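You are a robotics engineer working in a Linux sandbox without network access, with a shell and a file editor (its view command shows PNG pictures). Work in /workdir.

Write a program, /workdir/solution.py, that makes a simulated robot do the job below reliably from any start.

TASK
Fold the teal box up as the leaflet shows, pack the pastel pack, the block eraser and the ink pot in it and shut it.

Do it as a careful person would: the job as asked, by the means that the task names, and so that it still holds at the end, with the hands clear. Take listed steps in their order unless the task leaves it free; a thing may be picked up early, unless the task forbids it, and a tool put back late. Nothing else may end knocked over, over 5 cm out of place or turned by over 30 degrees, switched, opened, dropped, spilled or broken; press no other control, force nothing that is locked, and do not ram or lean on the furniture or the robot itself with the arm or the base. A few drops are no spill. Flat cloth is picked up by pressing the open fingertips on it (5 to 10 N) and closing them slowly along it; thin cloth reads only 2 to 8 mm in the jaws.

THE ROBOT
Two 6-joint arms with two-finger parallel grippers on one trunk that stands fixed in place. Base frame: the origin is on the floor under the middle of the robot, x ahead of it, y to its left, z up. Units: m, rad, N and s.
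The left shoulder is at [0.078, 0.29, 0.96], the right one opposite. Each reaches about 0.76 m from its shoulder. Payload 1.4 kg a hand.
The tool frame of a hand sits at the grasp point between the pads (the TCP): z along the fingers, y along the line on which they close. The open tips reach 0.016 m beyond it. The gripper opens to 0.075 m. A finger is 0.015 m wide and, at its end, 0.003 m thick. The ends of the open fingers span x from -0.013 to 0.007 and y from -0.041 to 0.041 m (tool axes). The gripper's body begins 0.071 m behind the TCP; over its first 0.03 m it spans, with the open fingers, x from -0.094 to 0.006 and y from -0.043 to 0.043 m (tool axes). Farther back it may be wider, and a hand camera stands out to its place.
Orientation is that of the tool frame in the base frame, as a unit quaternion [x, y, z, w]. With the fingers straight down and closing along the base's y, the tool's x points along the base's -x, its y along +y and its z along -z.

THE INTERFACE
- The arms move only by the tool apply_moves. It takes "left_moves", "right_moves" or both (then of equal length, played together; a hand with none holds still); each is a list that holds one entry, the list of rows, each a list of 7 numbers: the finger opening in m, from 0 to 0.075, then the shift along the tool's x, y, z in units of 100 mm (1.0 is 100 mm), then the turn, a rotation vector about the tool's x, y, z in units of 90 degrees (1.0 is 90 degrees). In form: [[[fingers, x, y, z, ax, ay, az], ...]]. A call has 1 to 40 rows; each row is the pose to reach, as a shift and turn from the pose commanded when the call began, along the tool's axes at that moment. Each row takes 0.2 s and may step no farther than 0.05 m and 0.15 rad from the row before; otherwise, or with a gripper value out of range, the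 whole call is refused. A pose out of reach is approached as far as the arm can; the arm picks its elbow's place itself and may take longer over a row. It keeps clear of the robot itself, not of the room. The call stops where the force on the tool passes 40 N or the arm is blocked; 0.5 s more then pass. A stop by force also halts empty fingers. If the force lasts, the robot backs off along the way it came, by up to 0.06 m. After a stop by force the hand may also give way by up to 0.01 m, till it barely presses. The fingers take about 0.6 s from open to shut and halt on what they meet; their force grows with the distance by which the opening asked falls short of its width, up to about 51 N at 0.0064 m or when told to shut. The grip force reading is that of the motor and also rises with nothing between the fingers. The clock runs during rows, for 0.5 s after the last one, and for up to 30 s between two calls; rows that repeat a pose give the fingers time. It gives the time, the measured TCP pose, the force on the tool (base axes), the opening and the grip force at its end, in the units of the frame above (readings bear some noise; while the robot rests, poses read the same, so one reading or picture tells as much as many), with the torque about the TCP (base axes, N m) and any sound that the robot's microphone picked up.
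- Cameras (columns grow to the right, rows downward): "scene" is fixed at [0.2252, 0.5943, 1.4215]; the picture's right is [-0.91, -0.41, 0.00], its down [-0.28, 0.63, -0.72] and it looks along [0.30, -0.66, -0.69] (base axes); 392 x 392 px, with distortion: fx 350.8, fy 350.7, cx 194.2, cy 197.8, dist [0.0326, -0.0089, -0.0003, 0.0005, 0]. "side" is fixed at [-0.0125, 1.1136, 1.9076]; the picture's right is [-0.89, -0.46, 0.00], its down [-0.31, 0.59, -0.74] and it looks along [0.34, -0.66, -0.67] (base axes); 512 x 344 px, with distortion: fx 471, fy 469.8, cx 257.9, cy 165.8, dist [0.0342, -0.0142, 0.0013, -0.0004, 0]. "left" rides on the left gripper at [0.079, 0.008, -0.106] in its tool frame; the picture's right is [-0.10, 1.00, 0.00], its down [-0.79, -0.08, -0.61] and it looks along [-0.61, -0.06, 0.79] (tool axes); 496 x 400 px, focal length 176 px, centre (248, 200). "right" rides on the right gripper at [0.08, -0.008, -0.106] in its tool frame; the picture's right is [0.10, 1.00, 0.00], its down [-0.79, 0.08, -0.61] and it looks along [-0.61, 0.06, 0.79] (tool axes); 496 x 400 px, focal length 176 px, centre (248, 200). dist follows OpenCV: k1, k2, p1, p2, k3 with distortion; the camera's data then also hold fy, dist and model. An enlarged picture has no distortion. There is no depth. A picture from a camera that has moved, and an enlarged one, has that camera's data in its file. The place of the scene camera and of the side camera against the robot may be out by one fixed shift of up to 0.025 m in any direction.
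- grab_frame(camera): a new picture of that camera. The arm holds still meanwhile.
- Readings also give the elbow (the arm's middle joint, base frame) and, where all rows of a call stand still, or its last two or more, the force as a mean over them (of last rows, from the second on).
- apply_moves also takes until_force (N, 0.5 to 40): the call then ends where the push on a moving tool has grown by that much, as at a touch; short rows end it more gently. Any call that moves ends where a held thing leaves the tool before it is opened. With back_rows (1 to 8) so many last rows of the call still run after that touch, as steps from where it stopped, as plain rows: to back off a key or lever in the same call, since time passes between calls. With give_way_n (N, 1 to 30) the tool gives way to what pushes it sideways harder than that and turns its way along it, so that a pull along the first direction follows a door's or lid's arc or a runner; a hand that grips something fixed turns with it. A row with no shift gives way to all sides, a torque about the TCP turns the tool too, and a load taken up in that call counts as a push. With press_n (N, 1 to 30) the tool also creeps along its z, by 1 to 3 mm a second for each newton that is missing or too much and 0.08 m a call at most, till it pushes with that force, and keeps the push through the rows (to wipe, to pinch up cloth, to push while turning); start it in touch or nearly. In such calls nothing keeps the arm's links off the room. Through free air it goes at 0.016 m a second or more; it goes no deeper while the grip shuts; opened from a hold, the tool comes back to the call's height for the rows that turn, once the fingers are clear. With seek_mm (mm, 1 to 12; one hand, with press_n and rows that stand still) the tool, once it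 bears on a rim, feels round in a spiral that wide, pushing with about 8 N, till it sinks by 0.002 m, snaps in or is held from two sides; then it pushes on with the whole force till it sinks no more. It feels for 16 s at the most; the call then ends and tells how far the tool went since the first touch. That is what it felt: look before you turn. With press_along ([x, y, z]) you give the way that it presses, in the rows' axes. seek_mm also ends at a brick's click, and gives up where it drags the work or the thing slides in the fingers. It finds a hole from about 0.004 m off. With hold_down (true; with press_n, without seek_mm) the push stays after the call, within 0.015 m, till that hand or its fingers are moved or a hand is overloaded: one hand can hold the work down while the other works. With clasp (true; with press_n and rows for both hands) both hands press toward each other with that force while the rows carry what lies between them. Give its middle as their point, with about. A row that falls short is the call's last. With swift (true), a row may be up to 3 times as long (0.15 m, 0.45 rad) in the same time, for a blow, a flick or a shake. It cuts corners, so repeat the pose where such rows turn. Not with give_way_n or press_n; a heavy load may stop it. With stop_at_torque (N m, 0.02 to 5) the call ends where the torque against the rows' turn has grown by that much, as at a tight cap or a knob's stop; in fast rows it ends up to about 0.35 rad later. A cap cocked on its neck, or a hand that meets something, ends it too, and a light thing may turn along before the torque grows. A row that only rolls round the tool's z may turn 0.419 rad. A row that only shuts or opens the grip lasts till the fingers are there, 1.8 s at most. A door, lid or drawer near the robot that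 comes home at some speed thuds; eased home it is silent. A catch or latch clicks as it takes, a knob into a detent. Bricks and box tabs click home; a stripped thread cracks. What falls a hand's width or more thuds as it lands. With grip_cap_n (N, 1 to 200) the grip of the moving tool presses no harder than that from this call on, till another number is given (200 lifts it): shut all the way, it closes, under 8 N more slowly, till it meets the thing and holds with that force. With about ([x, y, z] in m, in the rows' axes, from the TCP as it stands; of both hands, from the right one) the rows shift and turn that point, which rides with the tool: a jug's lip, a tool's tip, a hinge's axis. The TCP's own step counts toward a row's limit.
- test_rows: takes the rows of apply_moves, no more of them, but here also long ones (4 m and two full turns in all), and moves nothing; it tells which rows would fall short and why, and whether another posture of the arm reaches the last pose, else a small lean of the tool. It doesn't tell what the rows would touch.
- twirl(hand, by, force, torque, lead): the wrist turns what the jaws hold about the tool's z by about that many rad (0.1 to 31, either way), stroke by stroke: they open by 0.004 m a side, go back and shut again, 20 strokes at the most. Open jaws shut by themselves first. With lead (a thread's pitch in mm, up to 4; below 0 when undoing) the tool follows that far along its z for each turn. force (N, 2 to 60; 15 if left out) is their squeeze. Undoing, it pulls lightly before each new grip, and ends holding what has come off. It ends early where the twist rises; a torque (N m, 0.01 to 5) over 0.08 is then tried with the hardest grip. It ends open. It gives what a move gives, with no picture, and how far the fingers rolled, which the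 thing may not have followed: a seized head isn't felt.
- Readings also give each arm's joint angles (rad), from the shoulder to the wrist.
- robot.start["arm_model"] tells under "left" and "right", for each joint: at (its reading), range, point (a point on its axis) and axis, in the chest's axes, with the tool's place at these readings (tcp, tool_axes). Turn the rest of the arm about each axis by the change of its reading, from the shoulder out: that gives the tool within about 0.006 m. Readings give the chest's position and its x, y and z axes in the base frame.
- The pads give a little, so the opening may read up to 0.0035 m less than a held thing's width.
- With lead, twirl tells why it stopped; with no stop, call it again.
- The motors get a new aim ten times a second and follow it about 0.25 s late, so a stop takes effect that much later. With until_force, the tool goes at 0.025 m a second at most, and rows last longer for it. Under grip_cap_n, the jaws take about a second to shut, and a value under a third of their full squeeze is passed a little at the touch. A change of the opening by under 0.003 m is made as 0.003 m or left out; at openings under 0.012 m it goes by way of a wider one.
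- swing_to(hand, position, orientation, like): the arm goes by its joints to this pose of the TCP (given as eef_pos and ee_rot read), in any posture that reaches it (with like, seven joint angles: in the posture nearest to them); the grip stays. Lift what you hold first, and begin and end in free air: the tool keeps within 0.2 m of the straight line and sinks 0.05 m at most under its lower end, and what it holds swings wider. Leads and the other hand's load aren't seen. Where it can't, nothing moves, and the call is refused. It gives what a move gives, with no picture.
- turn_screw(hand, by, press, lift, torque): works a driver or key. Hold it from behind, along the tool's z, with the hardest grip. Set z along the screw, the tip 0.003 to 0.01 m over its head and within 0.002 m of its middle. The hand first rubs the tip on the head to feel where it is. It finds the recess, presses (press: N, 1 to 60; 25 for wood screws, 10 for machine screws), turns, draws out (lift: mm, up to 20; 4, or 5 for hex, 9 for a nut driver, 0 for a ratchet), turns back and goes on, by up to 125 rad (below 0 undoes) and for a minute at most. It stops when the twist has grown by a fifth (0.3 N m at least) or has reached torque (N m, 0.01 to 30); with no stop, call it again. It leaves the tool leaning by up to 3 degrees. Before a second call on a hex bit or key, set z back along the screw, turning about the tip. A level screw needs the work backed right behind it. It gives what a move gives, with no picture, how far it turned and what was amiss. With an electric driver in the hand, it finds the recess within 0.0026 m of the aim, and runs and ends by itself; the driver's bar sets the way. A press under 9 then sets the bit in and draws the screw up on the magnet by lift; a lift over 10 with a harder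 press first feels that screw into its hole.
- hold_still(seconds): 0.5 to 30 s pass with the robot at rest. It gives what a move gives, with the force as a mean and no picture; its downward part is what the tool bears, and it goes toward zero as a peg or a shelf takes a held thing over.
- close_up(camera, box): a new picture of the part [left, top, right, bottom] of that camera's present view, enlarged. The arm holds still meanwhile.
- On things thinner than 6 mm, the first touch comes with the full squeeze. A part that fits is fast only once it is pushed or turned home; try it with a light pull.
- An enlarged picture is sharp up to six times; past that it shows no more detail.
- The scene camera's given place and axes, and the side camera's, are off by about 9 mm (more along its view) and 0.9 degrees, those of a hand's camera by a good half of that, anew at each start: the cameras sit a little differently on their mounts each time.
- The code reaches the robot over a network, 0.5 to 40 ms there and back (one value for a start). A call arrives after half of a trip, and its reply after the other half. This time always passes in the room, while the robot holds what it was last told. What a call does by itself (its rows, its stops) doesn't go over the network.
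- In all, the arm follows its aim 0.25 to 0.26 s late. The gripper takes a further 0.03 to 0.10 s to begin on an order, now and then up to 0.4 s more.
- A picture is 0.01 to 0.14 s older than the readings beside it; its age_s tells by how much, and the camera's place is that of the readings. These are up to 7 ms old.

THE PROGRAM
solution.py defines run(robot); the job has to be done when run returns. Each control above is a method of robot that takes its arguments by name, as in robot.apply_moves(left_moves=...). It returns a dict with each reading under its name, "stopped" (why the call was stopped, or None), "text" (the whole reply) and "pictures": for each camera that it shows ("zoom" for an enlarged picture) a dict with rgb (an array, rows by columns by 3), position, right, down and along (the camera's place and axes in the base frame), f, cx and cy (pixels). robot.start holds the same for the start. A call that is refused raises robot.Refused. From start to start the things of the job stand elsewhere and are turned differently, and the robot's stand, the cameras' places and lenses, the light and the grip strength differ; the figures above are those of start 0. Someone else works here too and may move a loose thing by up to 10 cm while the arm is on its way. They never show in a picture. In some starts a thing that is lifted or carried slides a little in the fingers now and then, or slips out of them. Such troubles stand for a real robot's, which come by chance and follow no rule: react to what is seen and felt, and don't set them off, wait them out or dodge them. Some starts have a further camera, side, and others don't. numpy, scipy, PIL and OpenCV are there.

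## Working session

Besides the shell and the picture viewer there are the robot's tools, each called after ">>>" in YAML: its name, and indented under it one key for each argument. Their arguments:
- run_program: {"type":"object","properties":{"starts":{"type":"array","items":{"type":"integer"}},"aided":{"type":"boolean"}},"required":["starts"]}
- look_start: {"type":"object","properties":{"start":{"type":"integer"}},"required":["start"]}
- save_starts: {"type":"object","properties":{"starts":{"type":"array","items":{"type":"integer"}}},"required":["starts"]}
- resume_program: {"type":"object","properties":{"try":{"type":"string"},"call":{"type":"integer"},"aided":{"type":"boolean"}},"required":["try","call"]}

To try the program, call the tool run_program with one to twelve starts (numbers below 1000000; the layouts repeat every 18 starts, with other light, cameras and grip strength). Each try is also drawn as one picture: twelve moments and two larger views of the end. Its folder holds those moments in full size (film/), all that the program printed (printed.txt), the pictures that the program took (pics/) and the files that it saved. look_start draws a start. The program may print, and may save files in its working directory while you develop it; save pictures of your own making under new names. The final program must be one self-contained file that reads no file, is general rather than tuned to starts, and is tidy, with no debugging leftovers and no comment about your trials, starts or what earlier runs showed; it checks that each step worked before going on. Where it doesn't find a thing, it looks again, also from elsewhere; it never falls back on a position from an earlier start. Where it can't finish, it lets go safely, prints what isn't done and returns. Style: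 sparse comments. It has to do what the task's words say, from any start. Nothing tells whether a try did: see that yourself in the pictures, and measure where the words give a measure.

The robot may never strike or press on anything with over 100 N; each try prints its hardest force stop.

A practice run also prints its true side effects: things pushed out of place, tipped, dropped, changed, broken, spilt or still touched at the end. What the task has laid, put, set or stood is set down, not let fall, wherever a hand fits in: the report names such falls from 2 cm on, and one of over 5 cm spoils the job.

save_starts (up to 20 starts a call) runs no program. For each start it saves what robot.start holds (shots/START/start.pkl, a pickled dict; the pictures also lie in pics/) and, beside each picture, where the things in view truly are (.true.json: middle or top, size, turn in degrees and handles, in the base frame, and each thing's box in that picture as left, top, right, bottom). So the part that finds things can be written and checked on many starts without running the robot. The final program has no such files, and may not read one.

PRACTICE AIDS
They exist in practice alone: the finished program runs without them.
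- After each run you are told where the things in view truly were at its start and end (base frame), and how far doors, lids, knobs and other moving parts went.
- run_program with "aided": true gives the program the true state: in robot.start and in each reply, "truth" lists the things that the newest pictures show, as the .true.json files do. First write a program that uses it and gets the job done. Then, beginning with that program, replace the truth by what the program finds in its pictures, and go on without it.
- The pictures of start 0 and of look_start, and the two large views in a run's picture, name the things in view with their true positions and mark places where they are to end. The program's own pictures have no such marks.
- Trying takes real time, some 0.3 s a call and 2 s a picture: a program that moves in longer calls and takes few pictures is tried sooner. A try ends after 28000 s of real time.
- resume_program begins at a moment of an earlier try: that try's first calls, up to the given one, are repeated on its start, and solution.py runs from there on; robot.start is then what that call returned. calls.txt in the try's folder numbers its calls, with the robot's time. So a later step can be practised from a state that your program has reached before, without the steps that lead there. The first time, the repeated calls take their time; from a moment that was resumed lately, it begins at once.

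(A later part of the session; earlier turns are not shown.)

```bash
cd /workdir && ls && wc -l src/*.py dev/*.py | tail -40
```

```text
dev
pics
runs
shots
solution.py
src
start0
tmp
   822 src/e_job.py
    79 src/h_dev.py
    22 dev/e1.py
    23 dev/e10.py
    11 dev/e11.py
    30 dev/e12.py
    27 dev/e13.py
     4 dev/e14.py
     6 dev/e15.py
    23 dev/e16.py
    21 dev/e17.py
    22 dev/e2.py
    22 dev/e3.py
    23 dev/e4.py
    31 dev/e5.py
    21 dev/e6.py
    21 dev/e7.py
     6 dev/e8.py
    17 dev/e9.py
    68 dev/lib0.py
   106 dev/lib1.py
   139 dev/lib2.py
   176 dev/lib3.py
    10 dev/m1.py
    10 dev/mont.py
    39 dev/old_fold_flap.py
    36 dev/p2.py
    71 dev/p3.py
    49 dev/prim.py
   143 dev/vis.py
     7 dev/x1.py
     7 dev/x2.py
    13 dev/x3.py
    13 dev/x4.py
    18 dev/x5.py
    10 dev/x6.py
     6 dev/x7.py
     4 dev/x8.py
    12 dev/x9.py
  3071 total
```

```bash
cd /workdir && cat src/e_job.py | head -520
```

```text
# ---------------------------------------------------------------- the job

ROLL = ['front', 'top', 'inner']
# The middle of the crease, the panel's width, and how far to bend it so that it stays about upright.
PANELS = dict(side=(0, 0.1015, 0.0435, 131), wing=(0.162, 0.097, 0.0345, 150))


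def first(plans):
    for plan in plans:
        return plan
    raise Trouble('no hand reaches')


def outward(step, low, high):
    return sorted(range(low, high + 1, step), key=abs)


class Hinge:
    """Places round a crease, by angle from the flat panel and radius."""

    def __init__(self, pivot, axis, out):
        self.pivot, self.axis, self.out = pivot, axis, out

    def radial(self, angle):
        return turn(self.axis, angle) @ self.out

    def at(self, angle, radius):
        return self.pivot + radius * self.radial(angle)

    def polar(self, p):
        arm = p - self.pivot
        return wrap(bearing(arm @ self.out, arm @ self.radial(90)) - 90) + 90, norm(np.cross(arm, self.axis))


class Job(Cell):

    def begin(self):
        views = {hand: View(self.robot.start['pictures'][hand.name]) for hand in self.hands.values()}
        for hand, view in views.items():
            self.calibrate(hand, view)
        left, right = views
        if not self.search(left, views[left]):
            raise Trouble('the blank was not found')
        self.accept(self.fit(right, views[right]))
        self.chart(views)
        for hand, thing in itertools.product(views, self.things):
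            self.spot(hand, views[hand], thing)
        for hand in views:
            self.anchor(hand, hand.parked())

    def let_go(self):
        for hand in sorted(self.hands.values(), key=lambda hand: norm(hand.push)):
            if hand.adrift:
                self.anchor(hand, hand.q)
            if norm(hand.aim - hand.parked()) > 0.3:
                self.withdraw(hand, max(hand.opening, 0.012), 0.03)
                hand.park()

    def survey(self):
        """Finds the box anew from high above."""
        self.let_go()
        for name in self.leeway.keys() - self.unsure.keys():
            self.expect(name, self.angle(name), max(0, self.angle(name) - 25), self.angle(name) + 10)
        for s, x, y in (1, 0.3, 0.15), (-1, 0.32, -0.05), (1, 0.4, 0.2):
            hand = self.hands[s]
            hand.go(dict(q=hand.overhead(x, y), gap=0.075))
            found = self.search(hand, self.picture(hand.name))
            hand.park()
            if found:
                return
        raise Trouble('the box was not found')

    def achieve(self, what, done, step, tries=8):
        """Repeats a step until the box shows that it worked."""
        self.setbacks = 0
        for _ in range(tries):
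            if done():
                return
            try:
                step()
            except Trouble as trouble:
                say('!! %s: %s' % (what, trouble))  #D
                self.setbacks += 1
                self.survey()
        if not done():
            raise Trouble('could not ' + what)

    def angle(self, name):
        return self.angles.get(name, 0)

    @property
    def ahead(self):
        """1 where the lid points away from the robot, else -1."""
        return 1 if np.cos(self.state[3]) > 0 else -1

    @property
    def middle(self):
        """Where along a side to work: at its middle, unless that is too near the robot."""
        return self.ahead * np.clip(0.31 - self.state[0], 0, 0.035)

    def facing(self, pitch=0, yaw=0):
        """Fingers down and square to the box, then rolled by yaw and tipped away from the robot by pitch."""
        return turn(V, -pitch * self.ahead) @ turn(UP, yaw + 90 * (1 - self.ahead)) @ DOWN

    def hold(self, hand, spot, away, push, yaw=0, pitches=outward(5, -15, 45)):
        """Presses the box down at a spot with shut fingertips, leaning out of the other hand's way."""
        if norm(hand.push - push) < 1 and norm(hand.at - spot) < 0.015:
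            return
        self.hands[-hand.side].park()
        hand.finger = 0
        options = (turn(np.cross(UP, away), 22) @ self.facing(pitch, yaw) for pitch in pitches)
        R = first(R for R in options if hand.reaches([(spot + 0.025 * UP, R), (spot, R)], margin=0.2))
        hand.go(*hand.route(spot + 0.025 * UP, R, 0))
        hand.settle(0.003)
        self.look(hand)
        hand.go(dict(p=spot, R=R, pace=0.012), dict(push=push * UP), dict(push=push))
        say('hold', hand)  #D
        if norm(hand.at - spot) > 0.02:
            raise Trouble('the box gave way under the hand')

    def pry(self, hand, hinge, thrust=11.5):
        """Bears on a flat panel's edge and lifts it by friction, a few degrees at a time."""
        (angle, edge), force = hinge.polar(hand.at), 3
        to = angle
        for _ in range(9):
            to, before, e = max(to, angle + 11), angle, hinge.radial(angle + 3)
            hand.go(dict(p=hinge.at(to, edge), push=force * np.cross(hinge.axis, e) - thrust * e, rows=3))
            angle, radius = hinge.polar(hand.at)
            D.trace.append('%.0f/%.0f/%.0f' % (angle, (radius - edge) * 1e3, D.ang.get(D.name, 0)))  #D
            if abs(radius - edge) > 0.005 or angle > 40:
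                return
            force += 1.2 * (angle < before + 4)

    def sweep(self, hand, hinge, radius, course, force):
        """Leads a fingertip round a hinge through these angles, against a panel's face."""
        for to in course:
            for _ in range(4):
                bias, start = hand.catch_up(), hinge.polar(hand.goal[0])[0]
                hand.go(*(dict(p=hinge.at(a, radius), bias=bias, push=force * np.cross(hinge.axis, hinge.radial(a)))
                          for a in np.linspace(start, to, int(abs(to - start) / 4) + 2)[1:]))
                if hinge.polar(hand.at)[0] > to - (2 if to == course[-1] else 7):
                    break

    def fold_up(self, s, part):
        """Lifts a flat side or wing by its edge; once it stands off the table, gets under it and bends it well over."""
        name, out = SIDES[s] + part, s * V
        worker, holder = self.hands[s * self.ahead], self.hands[-s * self.ahead]
        (u, v, width, last), now = PANELS[part], self.angle(name)
        u = u or self.middle
        hinge, radius = Hinge(vec(u, s * v, HALF), s * U, out), width - 0.0105
        if part == 'wing' and name in self.deepest and now > 60:
            last = min(self.deepest[name] + 6 + max(0, 0.6 * last - now), last + 18)
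        self.hold(holder, vec(u, -s * 0.045, 2 * HALF), -out, 5 * out - 22 * UP)
        worker.finger = worker.side
        places = [hinge.at(*place) for place in ((0, 0.06), (45, 0.085), (150, 0.035), (90, 0.06))]
        options = (turn(hinge.axis, -10 if now < 7 else -20) @ self.facing(pitch) for pitch in outward(3, -15, 48))
        R = first(R for R in options if worker.reaches([(p, R) for p in places], 0.04, 0.2))
        log('lift', name, 'pitch %.0f' % np.degrees(np.arcsin(R[0, 2])))  #D
        if now < 7:
            edge = hinge.at(0, width) - HALF * UP
            worker.go(*worker.route(edge + 0.01 * out + 0.02 * UP, R, 0.04, worker.side))
            worker.settle()
            self.look(worker)
            self.expect(name, 12, 0, 110)
            worker.go(dict(p=edge + 0.008 * out, R=R, pace=0.01), dict(push=-5 * UP, rows=2),
                      dict(p=edge - 0.004 * out, pace=0.004), dict(push=-5 * UP - 11.5 * out, rows=3),
                      dict(push=-11.5 * out))
            say('edge', worker); D.name, D.trace = name, []  #D
            self.pry(worker, hinge)
            log('pry', *D.trace)  #D
            worker.go(dict(push=ZERO), dict(EASE, p=edge + 0.007 * out + 0.055 * UP, pace=0.01))
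        else:
            start = max(0, now - 35)
            self.expect(name, 0.6 * last, 0, 115)
            worker.go(*worker.route(hinge.at(0, width + 0.016) + 0.04 * UP, R, 0.04, worker.side),
                      dict(p=hinge.at(start, width + 0.013), push=-2 * UP * (start == 0), pace=0.015),
                      dict(p=hinge.at(start, radius + 0.003), pace=0.006), dict(push=-2.5 * out))
            self.sweep(worker, hinge, radius, [a for a in (35, 75, 110, last - 6, last) if a > start + 15], 2.5)
            say('over', worker)  #D
            self.deepest[name] = last
            self.call('hold_still', seconds=12)
            worker.go(EASE, dict(p=hinge.at(70, 0.06), pace=0.01))
        self.look(holder)
        if now >= 7 and abs(self.angle(name) - 0.6 * last) > 7:
            self.expect(name, 0.6 * last, 0, 115)
            self.look(worker)

    def grasp(self, name, spot, along, flip, tilt, angles):
        """The pose of fingertips that reach along a panel to a spot on it, one on each face."""
        T = self.blank.frames({**self.angles, **angles})[name]
        y, z = flip * T[:3, 2], T[:3, :3] @ along
        return apply(T, spot), np.c_[np.cross(y, z), y, z] @ turn(V, tilt)

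    def straddle(self, hand, pose, gap, depth=0.035):
        """Brings the open fingers over a panel's edge. pose() gives their place from the newest estimate."""
        hand.go(*hand.route(*backed(pose(), depth), gap))
        hand.settle()
        self.look(hand)
        hand.go(*trail([backed(pose(), depth), pose()], pace=0.012))
        hand.settle()

    def withdraw(self, hand, gap=0.025, depth=0.04):
        hand.go(*hand.release(gap), *hand.toward(backed(hand.goal, depth)[0], 0.015), grip_cap_n=200)

    def carry(self, hand, s, u, places, angles=None):
        """Takes the box by a side and slides it through places: x, y, yaw, and how far it rears up on its front edge."""
        name, edge = SIDES[s] + 'side', -0.157 * U

        def pose(flip, tilt):
            return self.grasp(name, vec(u, s * 0.127, 0), -s * V, flip, tilt, angles or {})

        def course(p, R):
            for x, y, yaw, pitch in places:
                T = np.linalg.inv(self.box()) @ self.box(vec(x, y, self.state[2] + 0.002, np.radians(yaw)))
                yield apply(T, edge + turn(V, -pitch) @ (p - edge)), T[:3, :3] @ turn(V, -pitch) @ R

        self.hands[-hand.side].park()
        hand.finger = 0
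        way = first((flip, tilt) for tilt in outward(6, -36, 30) for flip in SIDES if hand.reaches(
            [backed(pose(flip, tilt)), pose(flip, tilt), *course(*pose(flip, tilt))], margin=0.11))
        self.straddle(hand, lambda: pose(*way), 0.04)
        hand.go(dict(gap=0.003, grip=0, rows=5))
        if hand.opening < 0.001:
            raise Trouble(f'the {name} was missed')
        p, R, _ = hand.place(hand.q, 0)
        hand.go(*trail(course(p, R), pace=0.015))
        hand.settle()
        say('carried', hand)  #D
        T = self.box() @ frame(*hand.place(hand.q, 0)[1::-1]) @ np.linalg.inv(frame(R, p))
        self.state[[0, 1, 3]] = *T[:2, 3], np.radians(bearing(*T[:2, 0]))
        self.unsettle(0.005, 2)
        if name in self.leeway:
            self.expect(name, self.angle(name), 55, 100)
        self.withdraw(hand)
        self.look(hand)

    def finger_room(self, s, part):
        u, v, width, _ = PANELS[part]
        return lattice(u + self.ahead * vec(-0.01, 0.015, 0.04), [s * (v + width + 0.022)], [0])

    def choose_place(self, x, y, yaw, front, wanted=None):
        """A place near this one where the box and the wanted points have room, and how much worse its present one is.
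        The table has to bear the box from front on."""
        cloud = self.blank.cloud(self.angles)[::5]
        cloud = cloud[cloud[:, 2] < 0.06]

        def cost(place):
            T = frame(turn(UP, place[2]), vec(*place[:2], 0))
            lack = max(0, 0.012 - self.room(apply(T, cloud)).min()) + max(0, self.edge - place[0] - front)
            lack += 0 if wanted is None else max(0, 0.012 - self.room(apply(T, wanted), 0.025).min())
            return abs(place - vec(x, y, yaw)) @ vec(1, 0.3, 0.0025) + 4 * (place[1] - y) ** 2 + 3 * lack

        best = min(lattice(x + np.arange(-5, 10) / 100, np.arange(2, 20) / 100, yaw + vec(0, -6, 6)), key=cost)
        return best, cost(vec(*self.state[:2], yaw + wrap(np.degrees(self.state[3]) - yaw))) - cost(best)

    def berth(self, x, y, front, wanted=None, yaw=None):
        """Slides the box by a side to where the next step goes well."""
        x, yaw = x + (0, 0.008, -0.01)[self.setbacks % 3], yaw or 87 * (1 - self.ahead)
        for _ in range(2):
            place, gain = self.choose_place(x, y, yaw, front, wanted)
            if gain < (0.012 if self.setbacks else 0.02):
                return
            log('berth', mm(place[:2]), place[2], 'gain %.3f' % gain)  #D
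            s = self.ahead if self.angle(SIDES[self.ahead] + 'side') > 60 else -self.ahead
            self.carry(self.hands[s * self.ahead], s, self.middle, [(*place, 0)])

    def turn_round(self):
        """Rears the box up on its front edge and swings the lid away from the robot, over the things to be packed."""
        self.berth(0.41, 0.11, -0.03, yaw=207)
        (x, y, last), start = self.choose_place(0.34, 0.11, 0, -0.03)[0], np.degrees(self.state[3]) % 360
        corners = vec((*self.state[:2], start, 5), (0.405, 0.11, 225, 12), (0.36, 0.105, 265, 13), (x, 0.11, 320, 13),
                      (x, y, 360 + last, 11))
        swing = [place for a, b in zip(corners, corners[1:]) for place in np.linspace(a, b, 3, endpoint=False)]
        self.carry(self.hands[1], 1, 0.04, [*swing, corners[-1], (x, y, last, 0)], {'left side': 97})

    def fold_ear(self, s, e):
        """One stroke: takes an ear loosely between the fingers and rolls it in."""
        side, name = SIDES[s] + 'side', SIDES[s] + ('front ear' if e < 0 else 'back ear')
        worker, now = self.hands[s * self.ahead], self.angle(name)
        self.hold(self.hands[-s * self.ahead], vec(-0.01, -s * 0.045, 2 * HALF), -s * V, -20 * UP)
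        worker.finger = 0

        def pose(angle, slope, flip, tilt):
            depth = 0.126 - 0.004 * (angle - now) / 150
            spot = vec(e * (0.09 if flip * s * e < 0 else 0.097), s * depth, 0)
            return self.grasp(name, spot, -s * V, flip, tilt, {side: slope, name: angle})

        def start(course, way):
            return pose(now, self.angles[side], *way[1:])[0], pose(course[0], *way)[1]

        def plans():
            for last, tilt in itertools.product((150, 125, 100, 75, 55), (0, -12, 12)):
                for lead, flip in itertools.product((0, 20, 40), SIDES):
                    course, way = np.linspace(now + lead, last, 7), (80, flip, tilt)
                    poses = [backed(start(course, way)), start(course, way)] + [pose(a, *way) for a in course]
                    if last > now * 1.8 + 15 and worker.reaches(poses, margin=0.14):
                        yield course, way

        course, way = first(plans())
        log('plan', name, ints(course[[0, -1]]), way)  #D
        self.straddle(worker, lambda: start(course, way), 0.036)
        self.expect(name, 0.57 * course[-1], 0, 120)
        self.expect(side, 79, 60, 95)
        self.unsettle(0.003, 2)
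        worker.go(*trail([pose(course[0], *way)], gap=0.0045, rows=5), *trail((pose(a, *way) for a in course[1:]), pace=0.008))
        say('rolled', worker)  #D
        self.call('hold_still', seconds=8 if course[-1] > 140 else 1)
        back = np.linspace(course[-1], max(course[0], self.angles[name]), 4)[1:]
        worker.go(*trail((pose(a, *way) for a in back), pace=0.01))
        self.withdraw(worker, 0.02)
        self.look(worker)

    def rock(self, e):
        """Breaks the front (-1) or back (1) crease: tips the box by a side so that the table bends it."""
        name, hinge = 'front' if e < 0 else 'back', vec(e * 0.064, 0, 0)

        def pose(s, tilt, angle=0, slide=0):
            p, R = self.grasp(SIDES[s] + 'side', vec(-0.012, s * 0.121, 0), -s * V, -s, tilt, {})
            tip = turn(V, e * angle)
            return hinge + tip @ (p - hinge) + (slide * U + 0.003 * UP) * angle / 60, tip @ R

        def plans():
            leans = (8, 0) if e < 0 else (-30, -36)
            for last, slide, s, tilt in itertools.product((62, 54, 46), (0, 0.03, 0.06, 0.09), SIDES, leans):
                hand, course = self.hands[s], np.linspace(0, last, 6)
                hand.finger = 0
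                if hand.reaches([backed(pose(s, tilt))] + [pose(s, tilt, a, -e * slide) for a in course], margin=0.14):
                    yield hand, (s, tilt), course, -e * slide

        self.let_go()
        hand, way, course, slide = first(plans())
        log('plan rock', way, course[-1], slide)  #D
        self.straddle(hand, lambda: pose(*way), 0.03)
        hand.go(dict(gap=0.003, grip=0, rows=3))
        stops = trail((pose(*way, a, slide) for a in course), pace=0.01)
        self.expect(name, 0.45 * course[-1], 0, 60)
        self.unsettle(0.005, 2)
        hand.go(*stops[1:])
        say('rocked', hand)  #D
        self.call('hold_still', seconds=5)
        hand.go(*stops[-2::-1])
        self.withdraw(hand)
        self.look(hand)

    def clamp(self):
        """Holds the box by its right side, which then stands upright as a stop for the front wall."""
        hand, push = self.hands[-1], 2.5 * V - 15 * UP

        def pose(tilt):
            return self.grasp('right side', vec(0.012, -0.121, 0), V, 1, tilt, {'right side': 90})

        if norm(hand.push - push) > 1:
            self.hands[1].park()
            hand.finger = 0
            tilt = first(t for t in (0, -10, -20) if hand.reaches([backed(pose(t)), pose(t)], margin=0.14))
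            self.straddle(hand, lambda: pose(tilt), 0.045)
            hand.go(dict(gap=0.003, grip=0, rows=4), dict(push=push))
            self.angles['right side'], self.leeway['right side'] = 90, 6
            self.unsettle(0.003, 1)
            say('clamp', hand)  #D
            if norm(hand.at - hand.goal[0]) > 0.012 or hand.opening < 0.001:
                raise Trouble('the side was missed')

    def shove(self, hand, points, force, slack=0.004, **more):
        """Leads the working point along a path against a force, and leans harder while it trails."""
        path = np.array([hand.goal[0], *points])
        ways = np.diff(path, axis=0) / (norm(np.diff(path, axis=0))[:, None] + 1e-9)
        bias = hand.catch_up(gain=0.5)
        hand.go(*(dict(p=p, push=force * way, bias=bias, pace=0.008, **more) for p, way in zip(points, ways)))
        for _ in range(3):
            say('  shove', hand) if D.verbose else 0  #D
            if (path[-1] - hand.at) @ ways[-1] < slack:
                return True
            if norm(path[-1] - hand.at) > 0.022:
                raise Trouble('the hand is held back')
            hand.go(dict(bias=hand.catch_up(), push=hand.push + ways[-1]))
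        return (path[-1] - hand.at) @ ways[-1] < 2 * slack

    def rim(self, **angles):
        """Where a finger bears on the inner wall's outer face."""
        return apply(self.blank.frames({**self.angles, **angles})['inner'], vec(-0.146, 0.06, -HALF))

    def push_front(self, finger, gap):
        """Gets one finger of the left hand before the slanting front wall and pushes it upright."""
        hand, blade = self.hands[1], 0.004 * (finger > 0)
        self.clamp()
        out, hand.finger = turn(V, max(0, sum(map(self.angle, ROLL)) - 90)) @ -U, finger
        poses = [turn(V, lean) @ turn(U, -16) @ self.facing(0, -90) for lean in range(0, 25, 4)]
        R = first(R for R in poses if hand.reaches([(self.rim() + 0.018 * out, R)], gap))
        log('plan front', '%.0f' % np.degrees(np.arcsin(R[0, 2])))  #D
        hand.go(*hand.route(self.rim() + 0.018 * out + 0.03 * UP, R, gap, finger))
        hand.settle()
        self.look(hand)
        path = [self.rim(front=a) + blade * out for a in np.linspace(self.angle('front'), 90, 6)]
        self.expect('front', 50, 0, 95)
        hand.go(dict(p=path[0] + 0.016 * out, R=R, pace=0.012), dict(p=path[0] + 0.006 * out, pace=0.006))
        self.shove(hand, path[1:3], 2.5, gap=0.07 if out[2] > 0.5 else gap)
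        self.shove(hand, path[3:], 2.5, R=poses[0])
        return hand

    def raise_front(self):
        hand = self.push_front(-1, 0.06)
        self.call('hold_still', seconds=4)
        hand.go(dict(EASE, p=self.rim(front=55), pace=0.01), dict(p=self.rim(front=55) + 0.03 * UP, pace=0.01))
        self.look(hand)

    def roll_front(self):
        """Rolls the inner wall over the ears with the far finger and pinches it shut, low down so that it slides."""
        hand, done = self.push_front(1, 0), self.angle('top') + self.angle('inner')
        self.expect('top', 50, 0, 60)
        self.expect('inner', 55, 0, 68)
        for top, inner, force, gap in ((15, 10, 6, 0), (45, 8, 5, 0.04), (80, 8, 4, 0.065), (90, 22, 8, 0.06),
                                       (90, 45, 7, 0.036)):
            if top + inner > min(done, 130):
                self.shove(hand, [self.rim(front=90, top=top, inner=inner) - 0.003 * U], force, gap=gap)
                say('roll %d %d' % (top, inner), hand) if D.verbose else 0  #D
        if hand.at[2] > 0.034:
            raise Trouble('the inner wall does not go down')
        hand.go(dict(EASE, p=vec(-0.041, 0.06, 0.012), gap=0.028, pace=0.004, push=-2 * UP))
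        for _ in range(3):
            say('low', hand)  #D
            hand.go(dict(EASE, p=vec(-0.047, 0.06, 0.007), gap=0.02, grip=None, pace=0.004),
                    dict(p=vec(-0.056, 0.06, 0.008), gap=0.0094, grip=0, rows=4), dict(rows=4))
            say('pinch', hand)  #D
            if hand.opening < 0.0115:
                break
        self.lock_front(hand, self.hands[-1])

    def lock_front(self, hand, other):
        """One hand keeps the fold shut, the other presses its tabs into the floor."""
        spot, clicks = vec(-0.061, -0.07, 0.048), self.clicks
        hand.go(dict(push=-3 * UP, rows=4), grip_cap_n=8)
        self.withdraw(other, 0.02, 0.045)
        other.go(dict(p=spot + 0.02 * UP, R=turn(U, 18) @ self.facing(), gap=0, pace=0.02))
        other.settle(0.002)
        other.go(dict(p=spot, pace=0.005), dict(push=-20 * UP), dict(rows=3))
        say('press', other, hand)  #D
        for _ in range(3):
            hand.go(dict(gap=0.014, grip=None, rows=4), dict(gap=0.0094, grip=0, rows=5), grip_cap_n=200)
            say('again', other, hand)  #D
            if self.clicks >= clicks + 2:
                break
        hand.finger = 0
        other.go(EASE, dict(p=spot + 0.03 * UP))
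        other.park()
        self.unsettle(0.004, 2)
        self.withdraw(hand, 0.07, 0.09)
        if self.clicks > clicks:
            self.locked()
        self.expect('front', self.angle('front'), 35, 93)
        self.look(hand)
        if self.angle('front') > 83:
            self.locked()

    def locked(self):
        for name in ROLL + [n + part for n in SIDES.values() for part in ('side', 'front ear')]:
            self.angles[name] = 89.3
            self.leeway.pop(name, None)
            self.unsure.pop(name, None)

    def fold_front(self):
        if self.angle('front') < 20:
            self.berth(0.38, 0.11, -0.105)
            self.rock(-1)
            return
        if self.hands[-1].grip is None:
            self.berth(0.385, 0.11, -0.075)
        if sum(map(self.angle, ROLL)) < 42:
            self.raise_front()
        else:
            self.roll_front()

    def pin_down(self):
        self.hold(self.hands[-1], vec(-0.012, -0.058, 2 * HALF), -V, -20 * UP, 90, (17, 25, 10))

    def raise_back(self):
        """Lifts the lid by its left wing, held so lightly that it turns between the fingers."""
        hand, course = self.hands[1], np.linspace(self.angle('back'), 94, 8)

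        def pose(angle, pitch):
            T = self.blank.frames({**self.angles, 'back': angle, 'left wing': 90})['left wing']
            return apply(T, vec(0.165, 0.113, 0)), self.facing(pitch)

        def poses(start, end):
            return [pose(*step) for step in zip(course, np.linspace(start, end, 8))]

        self.pin_down()
        hand.finger = 0
        way = first(way for way in itertools.product((5, 15, 25), (56, 50, 44, 38, 32))
                    if hand.reaches([backed(poses(*way)[0])] + poses(*way), margin=0.14))
        log('plan back', way)  #D
        self.straddle(hand, lambda: poses(*way)[0], 0.036)
        hand.go(dict(gap=0.003, grip=0, rows=6), grip_cap_n=10)
        self.expect('back', 45, 0, 65)
        self.expect('left wing', 92, 75, 110)
        self.unsettle(0.005, 2)
        stops = trail(poses(*way), pace=0.012)
        hand.go(*(dict(stop, push=2 * turn(V, -angle) @ UP) for stop, angle in zip(stops[1:], course[1:])))
        say('raised', hand)  #D
        self.call('hold_still', seconds=12)
        hand.go(*(dict(stop, push=ZERO) for stop, angle in zip(stops[::-1], course[::-1]) if angle > 50))
        self.withdraw(hand, 0.036)
        self.look(hand)

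    def fold_flap(self):
        """Takes the flap between the fingers and rolls it in while the lid sinks and the box slides back."""
        hand, now = self.hands[1], self.angle('flap')

        def pose(tilt, back, lid, flap, slide=0):
            depth = 0.233 + 0.006 * np.clip((flap - 90) / 60, 0, 1)
            p, R = self.grasp('flap', vec(depth, 0.015, 0), -U, -1, tilt, dict(back=back, lid=lid, flap=flap))
            return p + slide * U, R

        def start(tilt, lead):
            back, lid = self.angle('back'), self.angle('lid')
            return pose(tilt, back, lid, self.angle('flap'))[0], pose(tilt, back, lid, now + lead)[1]

        def course(lead, last, slide):
            return np.linspace((self.angle('back'), self.angle('lid'), now + lead, 0), (12, 0, last, slide), 8)
```

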